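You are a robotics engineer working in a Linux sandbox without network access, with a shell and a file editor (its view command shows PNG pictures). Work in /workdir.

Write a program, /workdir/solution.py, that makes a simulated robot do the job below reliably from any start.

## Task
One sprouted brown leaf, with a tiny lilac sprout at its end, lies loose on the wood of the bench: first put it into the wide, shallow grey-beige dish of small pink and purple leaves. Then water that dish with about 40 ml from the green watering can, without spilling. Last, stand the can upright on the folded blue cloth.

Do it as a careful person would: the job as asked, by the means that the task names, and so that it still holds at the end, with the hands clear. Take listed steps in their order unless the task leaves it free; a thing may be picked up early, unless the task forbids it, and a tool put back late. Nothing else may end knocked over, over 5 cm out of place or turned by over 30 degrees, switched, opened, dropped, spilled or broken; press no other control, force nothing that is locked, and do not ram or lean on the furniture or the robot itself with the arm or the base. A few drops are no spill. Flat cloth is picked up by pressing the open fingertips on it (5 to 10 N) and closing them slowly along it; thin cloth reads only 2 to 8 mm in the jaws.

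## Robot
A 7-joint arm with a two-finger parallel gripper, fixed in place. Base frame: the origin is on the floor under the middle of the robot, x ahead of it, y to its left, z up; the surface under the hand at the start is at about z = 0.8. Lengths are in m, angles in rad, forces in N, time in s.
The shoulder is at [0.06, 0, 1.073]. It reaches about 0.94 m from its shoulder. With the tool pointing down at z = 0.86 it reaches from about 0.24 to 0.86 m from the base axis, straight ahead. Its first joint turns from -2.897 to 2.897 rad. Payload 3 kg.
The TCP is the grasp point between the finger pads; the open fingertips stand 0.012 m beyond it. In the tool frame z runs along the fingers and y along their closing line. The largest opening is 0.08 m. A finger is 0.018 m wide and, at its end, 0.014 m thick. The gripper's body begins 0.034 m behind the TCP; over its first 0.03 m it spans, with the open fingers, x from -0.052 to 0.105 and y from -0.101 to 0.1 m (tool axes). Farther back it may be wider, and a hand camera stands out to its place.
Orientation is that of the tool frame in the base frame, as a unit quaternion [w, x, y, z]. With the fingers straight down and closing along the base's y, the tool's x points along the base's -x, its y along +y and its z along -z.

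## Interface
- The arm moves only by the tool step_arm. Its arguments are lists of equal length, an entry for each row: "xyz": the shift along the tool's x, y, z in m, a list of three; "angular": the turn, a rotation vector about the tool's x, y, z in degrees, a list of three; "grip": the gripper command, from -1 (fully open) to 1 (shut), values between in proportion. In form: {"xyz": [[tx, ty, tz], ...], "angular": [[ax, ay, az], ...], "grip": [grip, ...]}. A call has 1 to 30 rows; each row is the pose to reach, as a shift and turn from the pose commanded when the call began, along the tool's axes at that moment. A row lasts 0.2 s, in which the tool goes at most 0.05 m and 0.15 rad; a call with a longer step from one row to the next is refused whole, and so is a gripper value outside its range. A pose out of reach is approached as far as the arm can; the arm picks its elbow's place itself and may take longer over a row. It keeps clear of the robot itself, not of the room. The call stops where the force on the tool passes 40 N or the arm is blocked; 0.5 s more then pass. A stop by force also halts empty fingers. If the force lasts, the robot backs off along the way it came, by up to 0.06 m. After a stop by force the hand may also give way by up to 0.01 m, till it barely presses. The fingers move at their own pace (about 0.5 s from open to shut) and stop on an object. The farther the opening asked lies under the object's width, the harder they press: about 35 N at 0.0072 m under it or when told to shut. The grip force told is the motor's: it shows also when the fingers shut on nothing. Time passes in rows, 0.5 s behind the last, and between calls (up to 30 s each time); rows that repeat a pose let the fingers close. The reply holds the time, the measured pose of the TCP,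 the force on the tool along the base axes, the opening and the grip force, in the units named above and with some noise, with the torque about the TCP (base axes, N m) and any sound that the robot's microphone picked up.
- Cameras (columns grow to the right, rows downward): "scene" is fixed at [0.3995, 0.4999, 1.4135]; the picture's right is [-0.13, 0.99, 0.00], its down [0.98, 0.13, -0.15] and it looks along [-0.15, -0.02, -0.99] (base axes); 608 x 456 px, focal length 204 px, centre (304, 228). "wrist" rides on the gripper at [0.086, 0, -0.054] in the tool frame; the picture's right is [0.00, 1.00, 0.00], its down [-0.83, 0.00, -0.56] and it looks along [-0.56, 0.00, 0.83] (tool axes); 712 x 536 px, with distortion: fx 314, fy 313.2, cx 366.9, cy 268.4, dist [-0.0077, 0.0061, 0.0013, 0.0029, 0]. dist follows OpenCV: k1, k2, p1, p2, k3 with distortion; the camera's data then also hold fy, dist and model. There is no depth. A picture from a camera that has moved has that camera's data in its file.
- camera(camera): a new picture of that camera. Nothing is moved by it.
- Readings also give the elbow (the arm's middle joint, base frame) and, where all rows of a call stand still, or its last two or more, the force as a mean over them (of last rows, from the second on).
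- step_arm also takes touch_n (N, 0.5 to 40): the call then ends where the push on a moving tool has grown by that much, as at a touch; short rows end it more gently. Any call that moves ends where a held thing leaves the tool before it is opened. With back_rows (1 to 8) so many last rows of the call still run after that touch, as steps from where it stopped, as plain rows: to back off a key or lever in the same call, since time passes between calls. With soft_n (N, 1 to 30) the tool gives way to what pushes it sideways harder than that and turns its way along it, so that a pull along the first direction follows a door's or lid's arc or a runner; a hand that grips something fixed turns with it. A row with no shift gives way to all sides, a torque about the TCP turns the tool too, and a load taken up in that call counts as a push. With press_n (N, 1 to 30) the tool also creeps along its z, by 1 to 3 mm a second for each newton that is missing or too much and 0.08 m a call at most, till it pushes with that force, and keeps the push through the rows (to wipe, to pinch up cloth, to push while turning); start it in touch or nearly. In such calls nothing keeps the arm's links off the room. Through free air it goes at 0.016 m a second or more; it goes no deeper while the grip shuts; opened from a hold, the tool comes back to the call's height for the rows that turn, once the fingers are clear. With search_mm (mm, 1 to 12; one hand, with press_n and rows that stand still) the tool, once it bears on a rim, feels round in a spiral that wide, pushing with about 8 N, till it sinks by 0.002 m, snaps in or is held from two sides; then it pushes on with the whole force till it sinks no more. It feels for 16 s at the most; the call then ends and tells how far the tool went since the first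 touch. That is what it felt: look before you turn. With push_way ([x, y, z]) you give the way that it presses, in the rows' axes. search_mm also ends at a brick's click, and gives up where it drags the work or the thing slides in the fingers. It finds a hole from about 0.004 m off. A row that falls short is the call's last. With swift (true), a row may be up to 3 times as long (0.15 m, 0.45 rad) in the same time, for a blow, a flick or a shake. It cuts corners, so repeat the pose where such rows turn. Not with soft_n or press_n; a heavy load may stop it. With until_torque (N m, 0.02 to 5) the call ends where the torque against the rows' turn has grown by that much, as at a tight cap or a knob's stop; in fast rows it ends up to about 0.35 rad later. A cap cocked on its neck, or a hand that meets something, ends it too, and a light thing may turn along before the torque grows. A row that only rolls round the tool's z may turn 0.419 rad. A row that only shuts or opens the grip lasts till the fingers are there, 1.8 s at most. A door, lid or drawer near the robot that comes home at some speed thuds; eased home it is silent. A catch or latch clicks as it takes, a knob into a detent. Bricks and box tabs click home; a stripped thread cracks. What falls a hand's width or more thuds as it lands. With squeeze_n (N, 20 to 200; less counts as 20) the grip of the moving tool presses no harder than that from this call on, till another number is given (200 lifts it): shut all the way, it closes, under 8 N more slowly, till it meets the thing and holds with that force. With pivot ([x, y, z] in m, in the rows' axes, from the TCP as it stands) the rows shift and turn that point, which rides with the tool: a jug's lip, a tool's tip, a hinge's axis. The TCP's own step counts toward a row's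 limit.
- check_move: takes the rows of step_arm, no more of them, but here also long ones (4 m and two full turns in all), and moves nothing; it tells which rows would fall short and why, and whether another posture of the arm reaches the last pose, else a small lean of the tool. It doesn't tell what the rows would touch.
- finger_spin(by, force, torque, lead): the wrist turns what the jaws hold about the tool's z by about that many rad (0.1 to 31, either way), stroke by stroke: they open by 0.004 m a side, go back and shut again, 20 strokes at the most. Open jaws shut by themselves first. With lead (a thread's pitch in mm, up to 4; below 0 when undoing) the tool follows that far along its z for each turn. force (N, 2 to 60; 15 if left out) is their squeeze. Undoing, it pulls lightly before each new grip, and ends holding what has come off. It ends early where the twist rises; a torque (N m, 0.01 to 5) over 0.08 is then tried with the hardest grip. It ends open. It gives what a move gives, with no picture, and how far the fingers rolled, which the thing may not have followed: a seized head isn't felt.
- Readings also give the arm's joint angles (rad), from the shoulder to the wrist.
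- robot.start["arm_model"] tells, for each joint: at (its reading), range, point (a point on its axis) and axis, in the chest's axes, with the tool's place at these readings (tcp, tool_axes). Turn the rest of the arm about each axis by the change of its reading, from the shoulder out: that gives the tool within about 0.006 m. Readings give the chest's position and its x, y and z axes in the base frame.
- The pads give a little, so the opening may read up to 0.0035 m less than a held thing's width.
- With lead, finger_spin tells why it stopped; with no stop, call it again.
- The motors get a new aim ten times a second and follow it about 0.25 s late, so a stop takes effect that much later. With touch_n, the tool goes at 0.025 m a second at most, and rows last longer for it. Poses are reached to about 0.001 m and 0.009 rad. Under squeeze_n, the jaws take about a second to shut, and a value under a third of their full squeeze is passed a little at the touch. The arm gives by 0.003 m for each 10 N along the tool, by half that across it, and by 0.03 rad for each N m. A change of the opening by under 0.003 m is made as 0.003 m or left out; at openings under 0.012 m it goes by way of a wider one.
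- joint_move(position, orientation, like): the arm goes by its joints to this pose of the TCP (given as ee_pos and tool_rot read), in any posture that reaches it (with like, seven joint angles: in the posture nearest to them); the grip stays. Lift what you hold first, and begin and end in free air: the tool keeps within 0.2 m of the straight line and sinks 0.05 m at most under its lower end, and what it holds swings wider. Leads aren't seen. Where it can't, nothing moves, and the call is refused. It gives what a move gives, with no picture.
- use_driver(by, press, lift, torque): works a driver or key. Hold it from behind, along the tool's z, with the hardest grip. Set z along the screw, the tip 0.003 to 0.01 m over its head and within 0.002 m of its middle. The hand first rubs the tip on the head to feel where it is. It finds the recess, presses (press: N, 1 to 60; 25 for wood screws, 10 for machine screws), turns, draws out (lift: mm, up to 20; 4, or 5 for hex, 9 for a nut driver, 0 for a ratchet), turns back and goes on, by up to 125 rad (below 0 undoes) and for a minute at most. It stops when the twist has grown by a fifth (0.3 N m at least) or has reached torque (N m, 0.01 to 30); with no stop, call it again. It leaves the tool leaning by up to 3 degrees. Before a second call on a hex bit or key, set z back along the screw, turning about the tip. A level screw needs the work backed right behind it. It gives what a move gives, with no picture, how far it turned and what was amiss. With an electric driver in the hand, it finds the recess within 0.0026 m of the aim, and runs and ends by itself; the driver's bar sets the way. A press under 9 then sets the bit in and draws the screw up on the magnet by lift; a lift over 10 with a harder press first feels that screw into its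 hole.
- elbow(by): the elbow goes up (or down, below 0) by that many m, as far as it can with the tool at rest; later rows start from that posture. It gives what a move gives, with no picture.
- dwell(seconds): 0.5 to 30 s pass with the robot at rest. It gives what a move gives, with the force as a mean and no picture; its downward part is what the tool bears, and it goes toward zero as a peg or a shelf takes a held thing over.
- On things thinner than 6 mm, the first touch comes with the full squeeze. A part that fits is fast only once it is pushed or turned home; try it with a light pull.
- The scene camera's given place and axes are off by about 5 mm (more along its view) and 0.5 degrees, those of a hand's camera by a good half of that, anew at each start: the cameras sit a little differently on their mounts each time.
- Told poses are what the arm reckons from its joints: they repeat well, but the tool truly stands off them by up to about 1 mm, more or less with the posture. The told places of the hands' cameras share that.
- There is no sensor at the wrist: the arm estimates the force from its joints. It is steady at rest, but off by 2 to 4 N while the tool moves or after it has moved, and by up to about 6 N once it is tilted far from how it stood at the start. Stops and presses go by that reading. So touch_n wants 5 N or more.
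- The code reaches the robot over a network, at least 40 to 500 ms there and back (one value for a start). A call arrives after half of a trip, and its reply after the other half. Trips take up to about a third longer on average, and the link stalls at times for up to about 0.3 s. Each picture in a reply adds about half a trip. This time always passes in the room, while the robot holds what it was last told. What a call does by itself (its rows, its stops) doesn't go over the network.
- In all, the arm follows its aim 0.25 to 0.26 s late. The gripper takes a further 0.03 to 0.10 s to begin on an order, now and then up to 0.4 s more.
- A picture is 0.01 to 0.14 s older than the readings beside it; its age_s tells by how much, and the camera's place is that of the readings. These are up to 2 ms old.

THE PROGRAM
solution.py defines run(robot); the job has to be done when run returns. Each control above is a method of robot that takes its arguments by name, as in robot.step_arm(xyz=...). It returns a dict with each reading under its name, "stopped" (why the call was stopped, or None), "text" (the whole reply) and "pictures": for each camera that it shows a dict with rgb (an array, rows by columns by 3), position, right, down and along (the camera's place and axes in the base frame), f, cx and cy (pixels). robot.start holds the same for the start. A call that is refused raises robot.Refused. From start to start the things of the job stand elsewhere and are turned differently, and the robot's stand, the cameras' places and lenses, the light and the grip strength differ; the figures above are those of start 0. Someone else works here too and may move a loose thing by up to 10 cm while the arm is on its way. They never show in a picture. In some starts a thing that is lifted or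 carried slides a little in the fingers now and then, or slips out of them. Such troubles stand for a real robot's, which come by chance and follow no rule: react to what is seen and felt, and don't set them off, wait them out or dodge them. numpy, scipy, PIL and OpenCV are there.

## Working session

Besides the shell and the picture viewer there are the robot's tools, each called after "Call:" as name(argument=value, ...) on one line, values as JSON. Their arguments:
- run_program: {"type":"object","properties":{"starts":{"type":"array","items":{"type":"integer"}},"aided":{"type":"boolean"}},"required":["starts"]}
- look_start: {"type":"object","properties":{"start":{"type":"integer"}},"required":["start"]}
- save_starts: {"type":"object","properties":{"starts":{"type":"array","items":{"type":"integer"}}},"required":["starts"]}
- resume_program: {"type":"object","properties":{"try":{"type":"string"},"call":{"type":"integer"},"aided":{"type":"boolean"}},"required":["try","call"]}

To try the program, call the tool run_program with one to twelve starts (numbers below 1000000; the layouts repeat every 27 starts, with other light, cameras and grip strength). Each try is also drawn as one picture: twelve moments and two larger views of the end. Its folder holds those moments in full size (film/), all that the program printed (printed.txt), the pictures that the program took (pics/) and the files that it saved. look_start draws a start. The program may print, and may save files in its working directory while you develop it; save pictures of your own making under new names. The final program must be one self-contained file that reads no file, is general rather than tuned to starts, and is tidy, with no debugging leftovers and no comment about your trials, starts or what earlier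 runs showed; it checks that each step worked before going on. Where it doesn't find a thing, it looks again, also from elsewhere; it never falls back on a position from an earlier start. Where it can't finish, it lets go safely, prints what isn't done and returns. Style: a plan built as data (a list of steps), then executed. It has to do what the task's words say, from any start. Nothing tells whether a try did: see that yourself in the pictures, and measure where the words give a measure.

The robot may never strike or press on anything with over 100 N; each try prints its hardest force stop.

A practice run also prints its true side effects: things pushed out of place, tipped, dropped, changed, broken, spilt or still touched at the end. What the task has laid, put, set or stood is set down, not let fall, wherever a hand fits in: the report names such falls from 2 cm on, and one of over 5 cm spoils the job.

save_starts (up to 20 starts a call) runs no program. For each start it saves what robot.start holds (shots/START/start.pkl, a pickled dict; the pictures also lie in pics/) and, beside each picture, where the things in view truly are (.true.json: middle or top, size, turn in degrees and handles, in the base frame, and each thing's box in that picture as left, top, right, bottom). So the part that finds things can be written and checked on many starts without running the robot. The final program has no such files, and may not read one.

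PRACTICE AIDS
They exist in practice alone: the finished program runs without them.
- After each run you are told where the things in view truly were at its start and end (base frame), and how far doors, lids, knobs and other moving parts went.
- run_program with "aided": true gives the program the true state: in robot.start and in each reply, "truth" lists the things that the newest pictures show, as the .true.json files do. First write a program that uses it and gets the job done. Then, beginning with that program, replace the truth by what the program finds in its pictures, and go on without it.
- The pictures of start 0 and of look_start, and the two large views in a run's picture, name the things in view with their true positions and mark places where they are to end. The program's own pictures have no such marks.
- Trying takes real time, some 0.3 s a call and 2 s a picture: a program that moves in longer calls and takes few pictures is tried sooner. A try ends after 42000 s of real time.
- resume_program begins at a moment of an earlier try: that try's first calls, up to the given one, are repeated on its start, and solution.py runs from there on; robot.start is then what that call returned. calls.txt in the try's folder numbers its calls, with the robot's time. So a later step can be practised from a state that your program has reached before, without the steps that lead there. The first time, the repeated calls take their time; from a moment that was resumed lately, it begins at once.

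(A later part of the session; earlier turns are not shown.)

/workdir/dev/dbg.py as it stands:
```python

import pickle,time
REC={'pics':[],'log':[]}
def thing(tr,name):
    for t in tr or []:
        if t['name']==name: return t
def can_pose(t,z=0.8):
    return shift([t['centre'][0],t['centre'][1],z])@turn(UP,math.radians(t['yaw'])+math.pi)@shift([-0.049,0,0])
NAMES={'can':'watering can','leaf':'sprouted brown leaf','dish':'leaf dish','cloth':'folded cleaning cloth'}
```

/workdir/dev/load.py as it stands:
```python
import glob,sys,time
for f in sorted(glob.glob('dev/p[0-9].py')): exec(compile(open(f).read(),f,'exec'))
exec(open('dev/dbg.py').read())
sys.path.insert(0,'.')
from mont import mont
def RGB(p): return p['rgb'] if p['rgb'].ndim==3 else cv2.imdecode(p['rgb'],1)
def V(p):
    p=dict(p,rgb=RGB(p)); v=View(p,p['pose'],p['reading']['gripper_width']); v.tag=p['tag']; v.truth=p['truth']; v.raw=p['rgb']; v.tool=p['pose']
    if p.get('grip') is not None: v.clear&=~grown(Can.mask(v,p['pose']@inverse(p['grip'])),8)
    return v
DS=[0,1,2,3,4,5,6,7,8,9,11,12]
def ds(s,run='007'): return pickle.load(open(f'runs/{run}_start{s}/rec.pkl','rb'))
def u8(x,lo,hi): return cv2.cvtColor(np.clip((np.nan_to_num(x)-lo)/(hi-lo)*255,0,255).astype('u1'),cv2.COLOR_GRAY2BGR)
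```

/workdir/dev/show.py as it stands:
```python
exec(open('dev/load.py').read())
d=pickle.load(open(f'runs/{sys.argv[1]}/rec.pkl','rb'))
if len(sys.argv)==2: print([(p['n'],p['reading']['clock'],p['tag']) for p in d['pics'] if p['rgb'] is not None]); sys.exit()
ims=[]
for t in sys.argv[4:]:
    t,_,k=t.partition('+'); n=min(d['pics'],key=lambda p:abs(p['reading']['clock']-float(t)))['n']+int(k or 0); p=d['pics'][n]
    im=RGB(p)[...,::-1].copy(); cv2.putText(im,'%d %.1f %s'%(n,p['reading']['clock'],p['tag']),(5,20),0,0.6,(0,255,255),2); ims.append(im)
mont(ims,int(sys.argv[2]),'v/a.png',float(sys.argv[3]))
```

```bash
cd /workdir; grep -v gauge runs/013_start0/log.txt | grep -v ' tip ' | cut -c1-150 | sed -n '10,60p'; echo; head -32 runs/013_start11/log.txt | cut -c1-190; echo;  grep -E 'gauge| tip' runs/013_start9/log.txt | cut -c1-80 | sed -n '12,62p'; grep changed runs/013*/log.txt; python3 dev/show.py 013_start26 3 0.7 4 7.5 11
```

```text
   9.2   sight leaf True (0.332 0.528 0.800 h8) err [-1.  6.] 140 
  13.4   send True {'touch_n': 12} z 0.8146 aim 0.8150 w 0.0799 0.1 F [-1.2, 0.7, 0.2]  
  22.2   send False {} z 0.8146 aim 0.8146 w 0.0295 2.8 F [-1.1, 0.6, 0.2] stopped in row 3: the held thing left the tool; the commanded pose is now t
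  24.7  > look_at dish
  24.7   ranked 6 of 9 1 [0.39 0.69 0.81]
  29.8   travel [74. 75. 26. 74. -0. -6.] route 0 cost 0.49 len 0.49 q [ 1.72  0.68 -0.62  1.25  0.41  1.23 -0.2 ]
  29.8   find dish (0.283 0.821 0.800 h0) err [-11.  -4.] 0 [0.825 0.705 0.476 0.201]
  29.8  ranked 30 of 40 22 [3.81 3.88 4.11]
  32.5  travel [75. 80. 12. 75. -0. -7.] route 0 cost 0.15 len 0.15 q [ 1.58  1.01 -0.5   1.02  0.46  1.09 -0.17]
  32.5  find dish (0.286 0.816 0.800 h0) err [-8. -9.] 0 [0.75  0.518 0.401 0.142]
  37.0  send True {'touch_n': 8} z 0.8441 aim 0.8440 w 0.0293 1.3 F [-0.3, -0.3, 0.1]  
  37.0  > let_go
  42.4  changed 0.9112426
  42.4  > look_at can
  42.4   ranked 3 of 9 0 [0.71 1.06 1.08]
  46.5   travel [ 49.  72.  33.  49.  -0. -19.] route 0 cost 0.37 len 0.37 q [ 1.56  0.44 -0.84  1.58  0.42  0.96 -0.23]
  46.5   find can (0.671 0.668 0.800 h178) err [ 3. -1.] 1 share 0.75
  46.5  ranked 0 of 3 [] [206.23 207.26 208.28]
  46.5  > take can
  46.5   ranked 18 of 286 6 [4.5  4.7  4.85]
  56.1   travel [ 50.  86.  23. 185. -11.  50.] route 3 cost 0.83 len 0.83 q [ 1.23  0.85 -0.5   1.28 -0.5   0.4  -1.79]
  56.1   sight can True (0.675 0.663 0.800 h177) err [-1.  4.] -0 share 0.83
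  60.4   send True {'touch_n': 12} z 0.9792 aim 0.9788 w 0.0799 0.1 F [-3.5, -3.0, 1.8]  
  65.6   send True {'squeeze_n': 20} z 0.9795 aim 0.9792 w 0.0166 17.7 F [-2.9, -2.4, 1.4]  
  68.0  > park_can
  68.0   > set_down
  68.0    ranked 191 of 636 390 [0.64 0.67 0.71]
  73.5    travel [ 59.  69.  23. 187. -11.  50.] route 3 cost 0.43 len 0.42 q [ 2.01  0.5  -1.04  2.02 -0.81  0.27 -1.37]
  80.3    send False {'touch_n': 7} z 0.9789 aim 0.9708 w 0.0166 21.2 F [-2.3, -0.8, 0.0] stopped in row 17: the force on the tool changed by as much 
  80.3    > let_go
  84.6  > take can
  84.6   ranked 2 of 3 0 [  0.35   0.86 202.69]
  93.8   travel [55. 72. 25.  0. -0. 15.] route 3 cost 0.76 len 0.76 q [ 1.38  0.94 -0.97  0.96  0.88  1.74  0.64]
  93.8   sight can False (0.411 0.592 0.800 h-170) err [ 2. -2.] -0 share 0.72
  93.8   ranked 1 of 3 0 [  0.13 202.05 203.25]
  95.6   travel [56. 73. 25. 10. -0. 15.] route 0 cost 0.03 len 0.03 q [ 1.31  1.   -0.92  0.81  0.86  1.8   0.54]
  95.6   sight can True (0.410 0.591 0.800 h-170) err [ 3. -1.] -0 share 0.74
  99.8   send True {'touch_n': 12} z 0.9751 aim 0.9751 w 0.0796 0.0 F [0.5, -0.8, -0.3]  
 102.0   send True {'squeeze_n': 200} z 0.9751 aim 0.9751 w 0.016 34.9 F [1.2, -1.4, -0.3]  
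 104.5  > look_at dish
 104.5   ranked 16 of 48 27 [0.14 0.23 0.26]
 107.5   travel [64. 66. 31. 15. -0. 15.] route 0 cost 0.13 len 0.13 q [ 1.75  0.7  -1.05  1.27  0.72  1.72  0.51]
 107.5   find dish (0.289 0.825 0.800 h0) err [-5. -0.] 0 [1.    0.733 0.513 0.187]
 107.5  ranked 19 of 36 21 [1.25 1.26 1.39]
 119.7  travel [ 74.  66.  25. 254.   0.  15.] route 0 cost 0.87 len 0.84 q [ 1.75  0.26 -0.48  1.9   0.17  0.75 -3.25]
 195.6  > look_at cloth
 195.6   ranked 38 of 48 47 [0.21 0.23 0.24]
 200.5   travel [ 75.  60.  31. 165.  -0.  16.] route 0 cost 0.32 len 0.32 q [ 2.09  0.19 -0.75  1.82 -0.17  1.19 -1.46]
 200.5   find cloth (0.157 0.359 0.820 h0) err [2. 1.] 155 
 200.5  > set_down
 200.5   ranked 27 of 36 33 [2.01 2.01 2.01]

   0.0  > survey dish leaf can cloth
   2.3   travel [-25.  39.  42. -25.   0.   0.] route 0 cost 0.18 len 0.18 q [-0.14 -0.56 -0.22  2.23 -0.12  1.46  0.12]
   2.3   find dish (0.770 0.207 0.800 h0) err [-1. -5.] 90 [0.6   0.38  0.371 0.153]
   2.3   find leaf (0.478 0.191 0.800 h6) err [-1.  7.] 124 
   2.3   find can (0.577 -0.248 0.800 h94) err [5. 1.] -0 share 0.72
   2.3   find cloth False False 
   5.6   travel [10. 39. 42. 10.  0.  0.] route 0 cost 0.39 len 0.39 q [ 0.14 -0.54  0.02  2.23  0.02  1.46 -0.01]
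   5.6   find cloth False False 
   8.6   travel [45. 39. 42. 45.  0.  0.] route 0 cost 0.39 len 0.39 q [ 0.43 -0.57  0.27  2.23  0.14  1.46 -0.14]
   8.6   find cloth (0.300 0.360 0.820 h0) err [-1.  4.] -78 
   8.6  > take leaf
   8.6   ranked 85 of 120 0 [0.51 0.51 0.86]
  12.6   travel [25. 46.  9.  6.  0.  0.] route 0 cost 0.42 len 0.42 q [ 0.17  0.07  0.26  2.53 -0.03  0.54  0.35]
  12.6   sight leaf True (0.474 0.199 0.800 h21) err [-7.  0.] 139 
  16.7   send True {'touch_n': 12} z 0.8151 aim 0.8150 w 0.0801 0.1 F [1.1, -1.3, 0.9]  
  27.9   !! take the leaf isn't in the fingers
  27.9  > recover
  27.9   > let_go
  32.1  > take leaf
  32.1   ranked 85 of 120 60 [0.43 0.63 0.77]
  33.6   travel [26. 46.  9. 21.  0.  0.] route 0 cost 0.04 len 0.04 q [ 0.16  0.06  0.29  2.54 -0.04  0.54  0.11]
  33.6   sight leaf False (0.470 0.203 0.800 h31) err [-6.  0.] 139 
  33.6   ranked 85 of 120 0 [0.32 0.7  0.79]
  35.4   travel [26. 46.  9. 31.  0.  0.] route 0 cost 0.03 len 0.03 q [ 0.16  0.06  0.3   2.54 -0.04  0.54 -0.06]
  35.4   sight leaf True (0.470 0.202 0.800 h29) err [-5.  0.] 137 
  39.5   send True {'touch_n': 12} z 0.8153 aim 0.8150 w 0.0798 0.0 F [0.8, -3.0, 0.8]  
  56.8   !! take the leaf isn't in the fingers
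  56.8  > recover
  56.8   > let_go
  61.1  > take leaf
  61.1   ranked 86 of 120 60 [0.36 0.66 0.79]
  62.6   travel [26. 46.  9. 29.  0.  0.] route 0 cost 0.04 len 0.04 q [ 0.16  0.06  0.3   2.54 -0.03  0.55 -0.02]

 113.1  gauge tilt 32.6 V 292.2  pitch 15.0 off [ 0. -3. -1.] Fz -3.89
 114.7  gauge tilt 32.6 V 292.0  pitch 15.0 off [ 0. -3. -1.] Fz -3.9
 116.2  gauge tilt 32.6 V 291.1  pitch 15.0 off [ 0. -3. -1.] Fz -3.89
 117.8  gauge tilt 32.6 V 291.9  pitch 15.0 off [ 0. -3. -1.] Fz -3.9
 117.8  gauge tilt 32.5 V 291.6  pitch 15.0 off [ 0. -3. -1.] Fz -3.9
 119.2  tip 0.70 
 120.4  gauge tilt 33.3 V 292.0  pitch 15.0 off [ 0. -3. -1.] Fz -3.48
 121.8  gauge tilt 33.3 V 291.6  pitch 15.0 off [ 0. -3. -1.] Fz -3.48
 123.3  gauge tilt 33.3 V 291.6  pitch 15.0 off [ 0. -3. -1.] Fz -3.48
 124.5  tip 0.70 
 125.7  gauge tilt 33.9 V 292.1  pitch 14.9 off [ 0. -3. -1.] Fz -2.28
 127.2  gauge tilt 33.9 V 292.0  pitch 14.9 off [ 0. -3. -1.] Fz -2.28
 128.6  gauge tilt 34.0 V 292.4  pitch 15.0 off [ 0. -3. -1.] Fz -2.3
 129.8  tip 0.70 
 131.0  gauge tilt 34.7 V 287.4  pitch 14.9 off [ 0. -3. -1.] Fz -3.1
 132.4  gauge tilt 34.7 V 282.4  pitch 14.9 off [ 0. -3. -1.] Fz -3.05
 133.9  gauge tilt 34.7 V 278.8  pitch 14.9 off [ 0. -3. -1.] Fz -3.02
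 135.4  gauge tilt 34.7 V 275.2  pitch 14.9 off [ 0. -3. -1.] Fz -3.0
 136.8  gauge tilt 34.7 V 274.8  pitch 14.9 off [ 0. -3. -1.] Fz -2.99
 138.3  gauge tilt 34.7 V 274.5  pitch 14.9 off [ 0. -3. -1.] Fz -2.98
 139.4  tip 0.50 
 140.7  gauge tilt 35.0 V 271.5  pitch 14.8 off [ 0. -3. -1.] Fz -3.93
 142.2  gauge tilt 34.9 V 268.0  pitch 14.8 off [ 0. -3. -1.] Fz -3.89
 143.6  gauge tilt 34.9 V 267.7  pitch 14.8 off [ 0. -3. -1.] Fz -3.89
 145.1  gauge tilt 34.9 V 267.3  pitch 14.7 off [ 0. -3. -1.] Fz -3.86
 146.2  tip 0.34 
 147.5  gauge tilt 35.7 V 260.8  pitch 14.9 off [ 0. -3. -1.] Fz -3.3
 148.9  gauge tilt 35.7 V 255.4  pitch 14.8 off [ 0. -3. -1.] Fz -3.26
 150.4  gauge tilt 35.8 V 249.3  pitch 14.9 off [ 0. -3. -1.] Fz -3.22
 151.9  tip -4.00 
 153.3  gauge tilt 31.6 V 245.9  pitch 14.9 off [ 0. -3. -1.] Fz -1.5
 154.9  gauge tilt 31.6 V 246.5  pitch 14.9 off [ 0. -3. -1.] Fz -1.51
 156.6  gauge tilt 31.6 V 246.9  pitch 14.9 off [ 0. -3. -1.] Fz -1.51
 158.2  gauge tilt 31.6 V 246.2  pitch 14.9 off [ 0. -3. -1.] Fz -1.52
 158.2  gauge tilt 31.6 V 246.5  pitch 14.9 off [ 0. -3. -1.] Fz -1.52
 162.9  tip -31.59 
 166.0   gauge tilt -0.9 V 245.9  pitch 14.2 off [ 2. -3. -0.] Fz None
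 169.7   gauge tilt 0.2 V 249.0  pitch 14.1 off [ 2. -2. -0.] Fz None
 175.8   gauge tilt -0.0 V 241.0  pitch 14.5 off [ 2. -1. -1.] Fz None
runs/013_start0/log.txt:  42.4  changed 0.9112426
runs/013_start0/log.txt:  80.3    send False {'touch_n': 7} z 0.9789 aim 0.9708 w 0.0166 21.2 F [-2.3, -0.8, 0.0] stopped in row 17: the force on the tool changed by as much as was asked; the commanded pose now lies on the row's line, as far along as the tool got 
runs/013_start0/log.txt: 210.9   send False {'touch_n': 7} z 0.9952 aim 0.9869 w 0.0158 34.8 F [-0.1, -0.7, -2.1] stopped in row 17: the force on the tool changed by as much as was asked; the commanded pose now lies on the row's line, as far along as the tool got 
runs/013_start11/log.txt: 124.4  changed 0.9585799
runs/013_start11/log.txt: 250.1   send False {'touch_n': 7} z 0.9954 aim 0.9870 w 0.0161 35.0 F [-0.3, -0.1, -2.6] stopped in row 16: the force on the tool changed by as much as was asked; the commanded pose now lies on the row's line, as far along as the tool got 
runs/013_start9/log.txt:  37.7  changed 0.87573963
runs/013_start9/log.txt:  68.8    send False {'touch_n': 7} z 0.9785 aim 0.9702 w 0.0166 20.5 F [0.0, 1.4, -1.8] stopped in row 18: the force on the tool changed by as much as was asked; the commanded pose now lies on the row's line, as far along as the tool got 
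runs/013_start9/log.txt: 175.8   send False {'touch_n': 7} z 0.9963 aim 0.9869 w 0.0159 42.0 F [-0.2, 0.7, -1.2] stopped in row 17: the force on the tool changed by as much as was asked; the commanded pose now lies on the row's line, as far along as the tool got 
```

View /workdir/v/a.png

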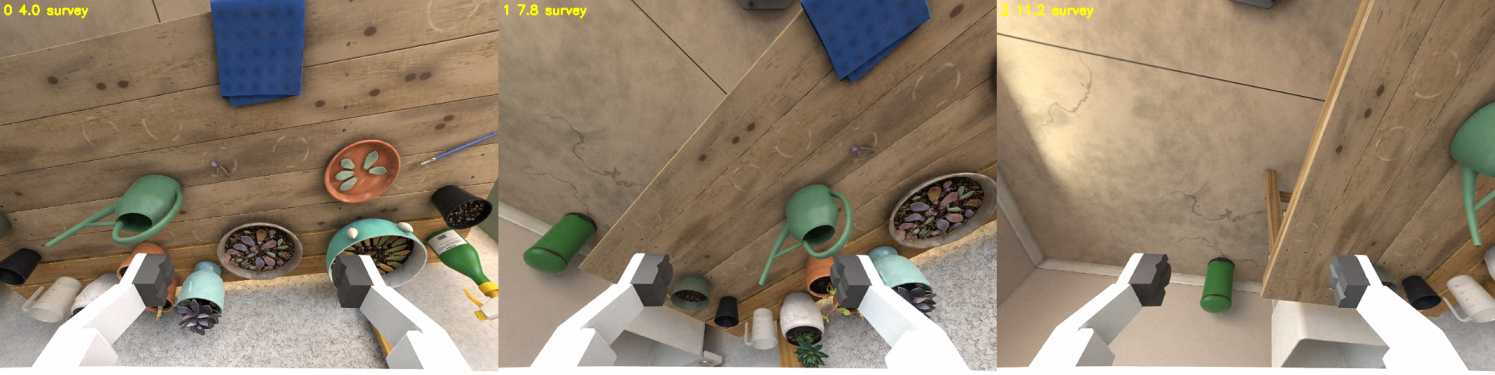

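```bash
cd /workdir && sed -n '33,60p' runs/013_start11/log.txt | cut -c1-190; sed -n '9,50p' runs/013_start11/calls.txt | tr '\n' ';'; python3 dev/show.py 013_start11 4 0.66 12.6 33.6 35.4 62.6 91 107 112 124.4
```

```text
  62.6   sight leaf False (0.472 0.199 0.800 h46) err [-7. -0.] 140 
  62.6   ranked 85 of 120 0 [0.28 0.77 0.82]
  65.1   travel [26. 46.  9. 46.  0.  0.] route 0 cost 0.06 len 0.06 q [ 0.14  0.06  0.3   2.54 -0.04  0.54 -0.33]
  65.1   sight leaf True (0.473 0.197 0.800 h42) err [-5.  0.] 136 
  69.3   send True {'touch_n': 12} z 0.8155 aim 0.8150 w 0.0796 0.0 F [0.4, -0.7, 2.1]  
  84.1   !! take the leaf isn't in the fingers
  84.1  > recover
  84.1   > let_go
  88.4  > take leaf
  88.4   ranked 86 of 120 60 [0.28 0.79 0.81]
  89.7   travel [26. 46.  9. 42.  0.  0.] route 0 cost 0.00 len 0.00 q [ 0.15  0.06  0.3   2.54 -0.04  0.54 -0.26]
  89.7   sight leaf False (0.473 0.194 0.800 h54) err [-7. -1.] 139 
  89.7   ranked 86 of 120 0 [0.29 0.78 0.84]
  91.5   travel [25. 46.  9. 54.  0.  0.] route 0 cost 0.04 len 0.04 q [ 0.13  0.06  0.3   2.54 -0.04  0.54 -0.49]
  91.5   sight leaf True (0.474 0.192 0.800 h51) err [-5. -0.] 136 
  95.7   send True {'touch_n': 12} z 0.8141 aim 0.8150 w 0.0796 0.1 F [0.2, -0.4, 1.5]  
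 105.7   send False {} z 0.8150 aim 0.8150 w 0.0273 2.4 F [-0.1, -0.8, 1.8] stopped in row 3: the held thing left the tool; the commanded pose is now the measured one 
 108.1  > look_at dish
 108.1   ranked 9 of 9 1 [0.24 0.44 0.6 ]
 111.3   travel [16. 64. 26. 16. -0. -6.] route 0 cost 0.31 len 0.31 q [ 0.11  0.23  0.18  1.82 -0.05  0.98  0.03]
 111.3   find dish (0.768 0.207 0.800 h0) err [-1. -7.] 90 [0.85  0.637 0.476 0.174]
 111.3  ranked 30 of 40 0 [2.66 3.04 3.15]
 114.2  travel [16. 74. 12. 16.  0.  0.] route 0 cost 0.17 len 0.17 q [ 0.18  0.76  0.15  1.34 -0.12  1.05  0.06]
 114.2  find dish False False [0.575 0.472 0.364 0.103]
 118.7  send True {'touch_n': 8} z 0.8431 aim 0.8430 w 0.0273 2.0 F [1.0, -0.1, 0.1]  
 118.7  > let_go
 124.4  changed 0.9585799
 124.4  > look_at can
9 16.7 s step_arm;10 18.1 s step_arm;11 19.4 s step_arm;12 20.6 s step_arm;13 21.8 s step_arm;14 23.0 s step_arm;15 24.2 s step_arm;16 25.5 s step_arm;17 27.9 s step_arm;18 29.7 s step_arm;19 32.1 s step_arm;20 33.6 s step_arm;21 33.8 s camera;22 35.4 s step_arm;23 35.5 s camera;24 39.5 s step_arm;25 41.0 s step_arm;26 42.2 s step_arm;27 43.4 s step_arm;28 44.6 s step_arm;29 45.8 s step_arm;30 47.1 s step_arm;31 48.3 s step_arm;32 49.5 s step_arm;33 50.7 s step_arm;34 52.0 s step_arm;35 53.2 s step_arm;36 54.4 s step_arm;37 56.8 s step_arm;38 58.6 s step_arm;39 61.1 s step_arm;40 62.6 s step_arm;41 62.7 s camera;42 65.1 s step_arm;43 65.2 s camera;44 69.3 s step_arm;45 70.7 s step_arm;46 71.9 s step_arm;47 73.1 s step_arm;48 74.4 s step_arm;49 75.6 s step_arm;50 76.8 s step_arm;
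```

View /workdir/v/a.png

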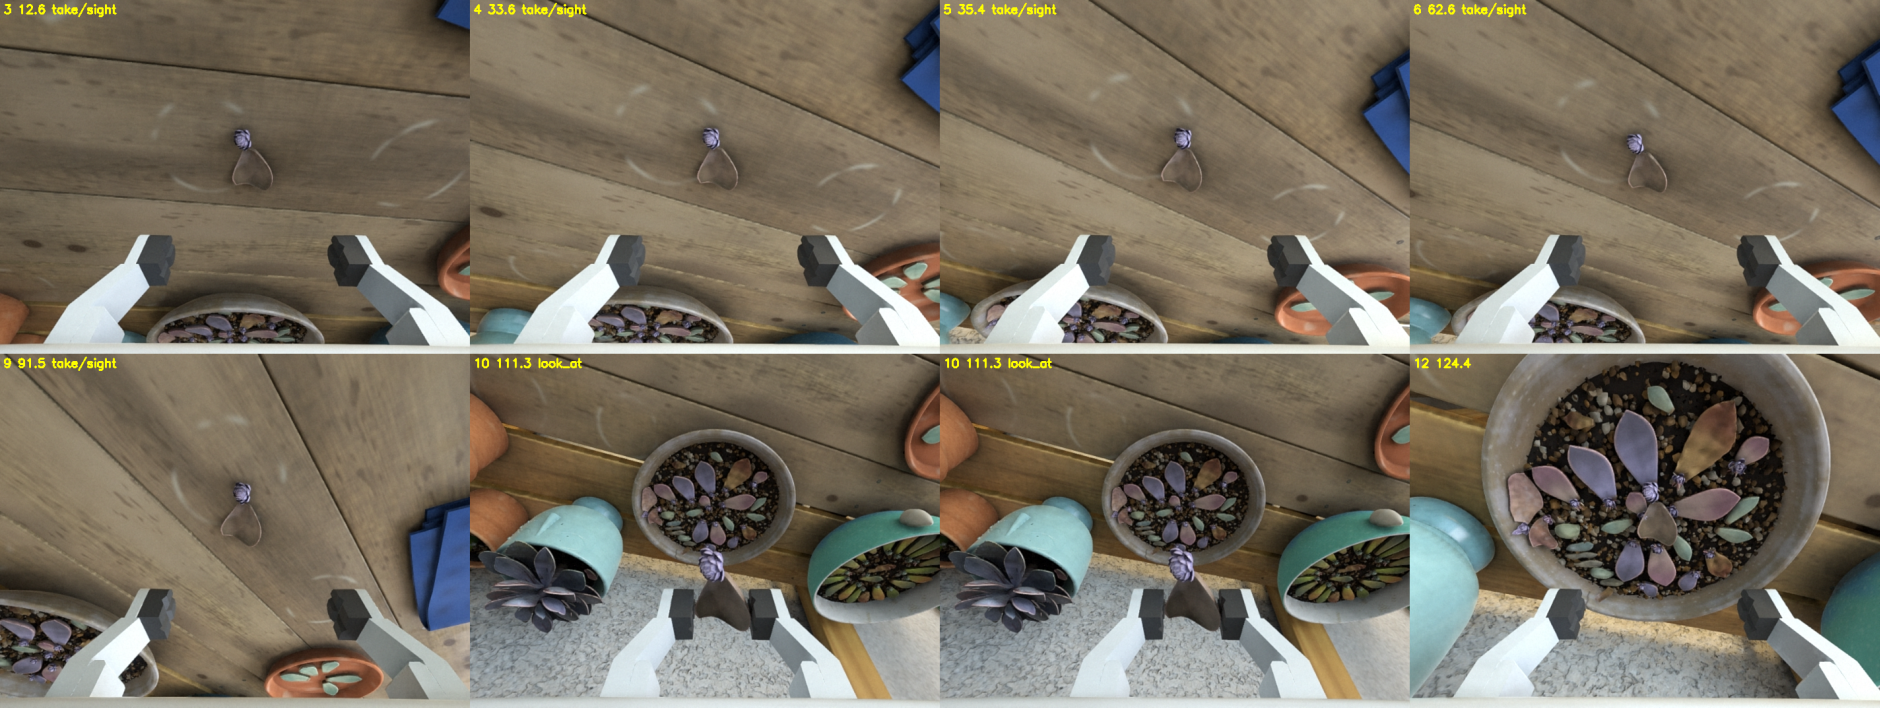

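```bash
cd /workdir && ls && ls dev && wc -l dev/p*.py && cat mk.sh && cat dev/p1.py dev/p2.py dev/p3.py
```

```text
dev
mk.sh
mont.py
pics
runs
shots
solution.py
start0
tab.py
v
base.py
cal.py
dbg.py
e1.py
e2.py
e3.py
e4.py
e5.py
e6.py
geo.py
held.py
lay.py
load.py
meas.pkl
old_dbg.py
old_water.py
ov.py
p1.py
p2.py
p3.py
p4.py
p5.py
p6.py
p7.py
par.npy
reach.py
reach2.py
show.py
t1.py
t2.py
t3.py
t4.py
t5.py
t6.py
trace.py
  115 dev/p1.py
  150 dev/p2.py
  111 dev/p3.py
  189 dev/p4.py
  118 dev/p5.py
  126 dev/p6.py
  425 dev/p7.py
 1234 total
#!/bin/bash
cat dev/p[0-9].py dev/dbg.py "$@" > solution.py
import math
from dataclasses import dataclass
from functools import partial
from itertools import product

import cv2
import numpy as np
from scipy.interpolate import make_interp_spline
from scipy.ndimage import distance_transform_edt, map_coordinates
from scipy.optimize import brentq, least_squares
from scipy.spatial import Delaunay
from scipy.spatial.transform import Rotation

BENCH = 0.8
UP = np.array([0.0, 0.0, 1.0])
X_AXIS, Y_AXIS = np.eye(3)[:2]
DEG = math.pi / 180


class Trouble(Exception):
    """A step didn't work."""


# --------------------------------------------------------------------- geometry

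def unit(v):
    return np.asarray(v, float) / np.linalg.norm(v)


def wrap(angle):
    return (angle + math.pi) % (2 * math.pi) - math.pi


def heading(angle):
    return np.array([math.cos(angle), math.sin(angle), 0.0])


def bearing(v):
    return math.atan2(v[1], v[0])


def turn(axis, angle):
    """Pose that turns about an axis through the origin."""
    pose = np.eye(4)
    pose[:3, :3] = Rotation.from_rotvec(unit(axis) * angle).as_matrix()
    return pose


def shift(v):
    pose = np.eye(4)
    pose[:3, 3] = v
    return pose


def axes(z, x):
    """Pose with its z along `z` and its x as near to `x` as can be."""
    z = unit(z)
    x = unit(x - z * np.dot(x, z))
    pose = np.eye(4)
    pose[:3, :3] = np.column_stack([x, np.cross(z, x), z])
    return pose


def inverse(pose):
    return np.linalg.inv(pose)


def about(point, pose):
    """The same turn, made about a point."""
    return shift(point) @ pose @ shift(-np.asarray(point))


def apply(pose, points):
    return np.asarray(points) @ pose[:3, :3].T + pose[:3, 3]


def rotvec(pose):
    return Rotation.from_matrix(pose[..., :3, :3]).as_rotvec()


def nudge(six):
    """Pose from a shift and a rotation vector."""
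    pose = shift(six[:3])
    pose[:3, :3] = Rotation.from_rotvec(six[3:]).as_matrix()
    return pose


def gap(a, b):
    """Distance and angle between two poses."""
    step = inverse(a) @ b
    return np.linalg.norm(step[:3, 3]), np.linalg.norm(rotvec(step))


def blend(a, b, s):
    step = inverse(a) @ b
    return a @ nudge(np.r_[step[:3, 3], rotvec(step)] * s)


def apart(a, b):
    """Level distance between two poses."""
    return math.dist(a[:2, 3], b[:2, 3])


def upright(pose, z):
    """Pose with the same place and heading, standing at the level z."""
    return shift([pose[0, 3], pose[1, 3], z]) @ turn(UP, bearing(pose[:3, 0]))


def tilt_of(pose):
    """How far the pose's x dips under the level."""
    return math.asin(-pose[2, 0])


DOWN = axes(-UP, -X_AXIS)


# ---------------------------------------------------------------------- the arm

class Kinematics:
    """Forward and inverse kinematics, for many postures at once."""

    def __init__(self, start):
        model = start["arm_model"]
        chest = shift(start["chest position"])
        chest[:3, :3] = np.array(start["chest axes"]).T
        self.zero = np.array(model["at"])
        self.points = apply(chest, model["point"])
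        self.axes = np.array([unit(chest[:3, :3] @ a) for a in model["axis"]])
        tool_axes = np.array(model["tool_axes"])
        self.tool = chest @ shift(model["tcp"]) @ axes(tool_axes[2], tool_axes[0])
        self.shoulder = self.points[1]
        self.low, self.high = np.array(model["range"]).T
        self.low[3] = 0.5    # the elbow is straight here
        self.low[5] = 0.1    # and here the wrist

    def forward(self, q):
        """Tool poses, and the point and axis of each joint, for postures q (n x 7)."""
        chain = np.tile(np.eye(4), (len(q), 1, 1))
        points, directions = [], []
        for j, (point, axis) in enumerate(zip(self.points, self.axes)):
            points.append(chain[:, :3, :3] @ point + chain[:, :3, 3])
            directions.append(chain[:, :3, :3] @ axis)
            joint = np.tile(np.eye(4), (len(q), 1, 1))
            joint[:, :3, :3] = Rotation.from_rotvec(np.outer(q[:, j] - self.zero[j], axis)).as_matrix()
            joint[:, :3, 3] = point - joint[:, :3, :3] @ point
            chain = chain @ joint
        return chain @ self.tool, np.stack(points, 1), np.stack(directions, 1)

    def postures(self, poses):
        """Elbow-up postures for these tool poses, with the last joint wound the better way."""
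        out = poses[:, :3, 3] - self.shoulder
        q = np.tile([0.0, 0.3, 0.0, 1.8, 0.0, 1.05, 0.0], (2, len(poses), 1))
        q[..., 0] = np.arctan2(out[:, 1], out[:, 0])
        middle = (self.low[6] + self.high[6]) / 2
        roll = wrap(q[0, :, 0] - np.arctan2(-poses[:, 0, 1], poses[:, 1, 1]) - middle)
        q[..., 6] = middle + np.array([roll, roll - 2 * math.pi * np.sign(roll)])
        (first, margin), (second, other) = (self.solve(poses, np.clip(g, self.low, self.high), 20) for g in q)
        return np.where((other > margin + 0.05)[:, None], second, first)

    def solve(self, poses, q, rounds):
        """Postures near q for the poses, and their margins to the joints' ends (below 0: no reach)."""
        for k in range(rounds + 1):
            tool, points, directions = self.forward(q)
            error = np.hstack([poses[:, :3, 3] - tool[:, :3, 3],
                               0.3 * rotvec(poses[:, :3, :3] @ tool[:, :3, :3].transpose(0, 2, 1))])
            if k == rounds:
                break
            swing = np.cross(directions, tool[:, None, :3, 3] - points)
            jac = np.concatenate([swing, 0.3 * directions], 2).transpose(0, 2, 1)
            pull = np.zeros_like(q)
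            pull[:, 2] = -0.5 * q[:, 2] * (k < rounds - 3)
            rest = error[..., None] - jac @ pull[..., None]
            gram = jac @ jac.transpose(0, 2, 1) + 1e-4 * np.eye(6)
            step = pull + (jac.transpose(0, 2, 1) @ np.linalg.solve(gram, rest))[..., 0]
            step /= np.maximum(1, np.abs(step).max(1, keepdims=True) / 0.4)
            q = np.clip(q + step, self.low, self.high)
        miss = np.linalg.norm(error, axis=1)
        margin = np.minimum(q - self.low, self.high - q).min(1)
        return q, np.where(miss < 0.002, margin, -miss)

    def margins(self, paths, q):
        """The least margin along each of the paths (n x k poses), begun in the postures q."""
        q, least = np.broadcast_to(q, (len(paths), 7)), np.inf
        for k in range(paths.shape[1]):
            q, margin = self.solve(paths[:, k], q, 7)
            least = np.minimum(least, margin)
        return least


class Arm:
    """Moves the tool along poses given in the base frame."""

    OPENING = 0.08

    def __init__(self, robot):
        self.robot = robot
        self.model = Kinematics(robot.start)
        self.reading = robot.start
        self.grip = 1 - 2 * min(self.width / self.OPENING, 1)

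    @property
    def pose(self):
        w, x, y, z = self.reading["tool_rot"]
        pose = shift(self.reading["ee_pos"])
        pose[:3, :3] = Rotation.from_quat([x, y, z, w]).as_matrix()
        return pose

    @property
    def joints(self):
        return np.array(self.reading["joint angles"])

    @property
    def width(self):
        return self.reading["gripper_width"]

    @property
    def squeeze(self):
        return self.reading["gripper_force"]

    def send(self, poses, **options):
        """One call of step_arm. Tells whether it ran to its end."""
        steps = inverse(self.pose) @ np.array(poses)
        self.reading = self.robot.step_arm(xyz=steps[:, :3, 3].tolist(),
                                           angular=np.degrees(rotvec(steps)).tolist(),
                                           grip=[self.grip] * len(poses), **options)
        distance, angle = gap(poses[-1], self.pose)
        return not self.reading["stopped"] and distance < 0.008 and angle < 0.04

    def follow(self, path, speed=0.2, spin=0.6, **options):
        """Goes through the poses, easing in and out. Tells whether it got to the last."""
        path = [self.pose] + list(path)
        rows = [max(d / speed, a / spin) / 0.2 + 1e-6 for d, a in map(gap, path, path[1:])]
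        marks = np.r_[0, np.cumsum(rows)]
        calls = math.ceil(marks[-1] / 24)
        share = marks[-1] / calls
        count = math.ceil(share) + (4 if share > 2 else 1)
        pace = np.minimum(np.minimum(np.arange(count) + 1, count - np.arange(count)) / 4, 1)
        for call in range(calls):
            places = np.interp(share * (call + np.cumsum(pace) / pace.sum()), marks, np.arange(len(path)))
            legs = np.minimum(places.astype(int), len(path) - 2)
            if not self.send([blend(path[k], path[k + 1], s - k) for k, s in zip(legs, places)], **options):
                return False
        return True

    def move(self, path, **options):
        if not self.follow(path, **options):
            raise Trouble(f"the arm stopped short ({self.reading['stopped'] or 'out of reach'})")

    def jaws(self, width, rows=3, **options):
        self.grip = float(np.clip(1 - 2 * width / self.OPENING, -1, 1))
        self.send([self.pose] * rows, **options)

    def pinch(self, widest, narrowest, force):
        """Closes the jaws in the smallest steps till they press with this force."""
        for width in np.arange(widest, narrowest, -0.0032):
            self.jaws(width)
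            if self.squeeze > force:
                return

    def rest(self, seconds):
        self.reading = self.robot.dwell(seconds=seconds)

    def view(self):
        return View(self.robot.camera(camera="wrist")["pictures"]["wrist"], self.pose, self.width)


# --------------------------------------------------------------------- pictures

class View:
    """A wrist picture with its camera, and its colours measured against the wood's."""

    def __init__(self, picture, tool, opening):
        self.pose = shift(picture["position"]) @ axes(picture["along"], np.array(picture["right"]))
        self.focal = np.array([picture["f"], picture.get("fy", picture["f"])])
        self.centre = np.array([picture["cx"], picture["cy"]])
        self.lens = np.array(picture.get("dist", np.zeros(5)), float)
        self.rgb = cv2.GaussianBlur(np.asarray(picture["rgb"], np.float32), (0, 0), 0.6)
        self.size = self.rgb.shape[:2]
        self.clear = ~self.gripper(tool, opening)
        red, green, blue = np.log(self.rgb + 4).transpose(2, 0, 1)
        greener, bluer = green - red, blue - green
        brown = self.clear & (abs(greener + 0.17) < 0.15) & (abs(bluer + 0.22) < 0.17)
        brown = brown if brown.sum() > 1000 else self.clear
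        self.greener = greener - np.median(greener[brown])
        self.bluer = bluer - np.median(bluer[brown])
        self.lighter = green - np.median(green[brown])

    def project(self, points):
        local = apply(inverse(self.pose), points)
        depth = np.maximum(local[..., 2], 1e-3)
        x, y = np.clip(local[..., 0] / depth, -3, 3), np.clip(local[..., 1] / depth, -3, 3)
        k1, k2, p1, p2, k3 = self.lens
        r2 = x * x + y * y
        near = np.minimum(r2, 2.5)
        gain = 1 + near * (k1 + near * (k2 + near * k3))
        bent = np.stack([x * gain + 2 * p1 * x * y + p2 * (r2 + 2 * x * x),
                         y * gain + p1 * (r2 + 2 * y * y) + 2 * p2 * x * y], -1)
        return bent * self.focal + self.centre

    def rays(self, pixels):
        flat = (np.asarray(pixels, float).reshape(-1, 1, 2) - self.centre) / self.focal
        flat = cv2.undistortPoints(flat, np.eye(3), self.lens)[:, 0]
        return np.column_stack([flat, np.ones(len(flat))]) @ self.pose[:3, :3].T

    def at_height(self, pixels, z):
        """Where the pixels' rays meet the level z."""
        rays, eye = self.rays(pixels), self.pose[:3, 3]
        return eye + rays * ((z - eye[2]) / np.minimum(rays[:, 2:], -1e-3))

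    def sample(self, image, points):
        """The image at these points of the room; NaN where they aren't in view."""
        return pick(np.where(self.clear, image, np.nan), self.project(points))

    def cover(self, hulls):
        """Mask of the pixels covered by convex bodies, each given by its corners."""
        mask = np.zeros(self.size, np.uint8)
        for corners in self.project(hulls):
            cv2.fillConvexPoly(mask, cv2.convexHull(np.round(corners * 16).astype(np.int32)), 1, shift=4)
        return mask > 0

    def gripper(self, tool, opening):
        """Mask of the robot's own fingers and hand."""
        sections = [(0.014, 0.012, -0.004, 0.017), (-0.012, 0.014, -0.004, 0.022), (-0.040, 0.018, 0.003, 0.040)]
        fingers = [[[sx * x, side * (opening / 2 + y), z] for z, x, *ys in pair for y in ys for sx in (-1, 1)]
                   for pair in zip(sections, sections[1:]) for side in (-1, 1)]
        mask = self.cover(apply(tool, np.array(fingers)))
        mask[int(0.92 * self.size[0]):] = True
        return mask

    @property
    def wood(self):
        """Bare wood or floor, with knots and gaps closed over."""
        plain = (abs(self.greener) < 0.13) & (self.bluer > -0.33) & (self.bluer < 0.14) & (self.lighter > -0.8)
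        return cv2.medianBlur(plain.astype(np.uint8), 9) > 0

    @property
    def green(self):
        return (self.greener > 0.26) & (self.bluer > -0.22) & (self.bluer < 0.14)

    @property
    def blue(self):
        return (self.greener > 0.3) & (self.bluer > 0.45)

    @property
    def lilac(self):
        return (self.bluer - self.greener > 0.24) & (self.bluer > 0.2) & (self.greener < 0.25) & (self.lighter > -0.6)


def pick(image, pixels):
    """Interpolated values of an image; NaN outside it."""
    flat = pixels.reshape(-1, 2)
    values = map_coordinates(image.astype(np.float32), flat.T[::-1], order=1, cval=np.nan)
    return values.reshape(pixels.shape[:-1])


def grown(mask, pixels):
    return cv2.dilate(mask.astype(np.uint8), np.ones((2 * pixels + 1,) * 2)) > 0


def mean_seen(values, axis=None, unseen=0.0):
    """Mean of the values that aren't NaN."""
    seen = np.isfinite(values).sum(axis)
    return np.where(seen > 0, np.nansum(values, axis) / np.maximum(seen, 1), unseen)


def grid(middle, reach, step):
    """Level square grid of points; the first index runs along x."""
    ticks = np.arange(-round(reach / step), round(reach / step) + 1) * step
    x, y = np.meshgrid(ticks, ticks, indexing="ij")
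    return np.asarray(middle) + np.stack([x, y, 0 * x], -1)


def circle(radius, count=24, z=0.0):
    angles = np.arange(count) * 2 * math.pi / count
    return np.column_stack([radius * np.cos(angles), radius * np.sin(angles), np.full(count, z)])
```

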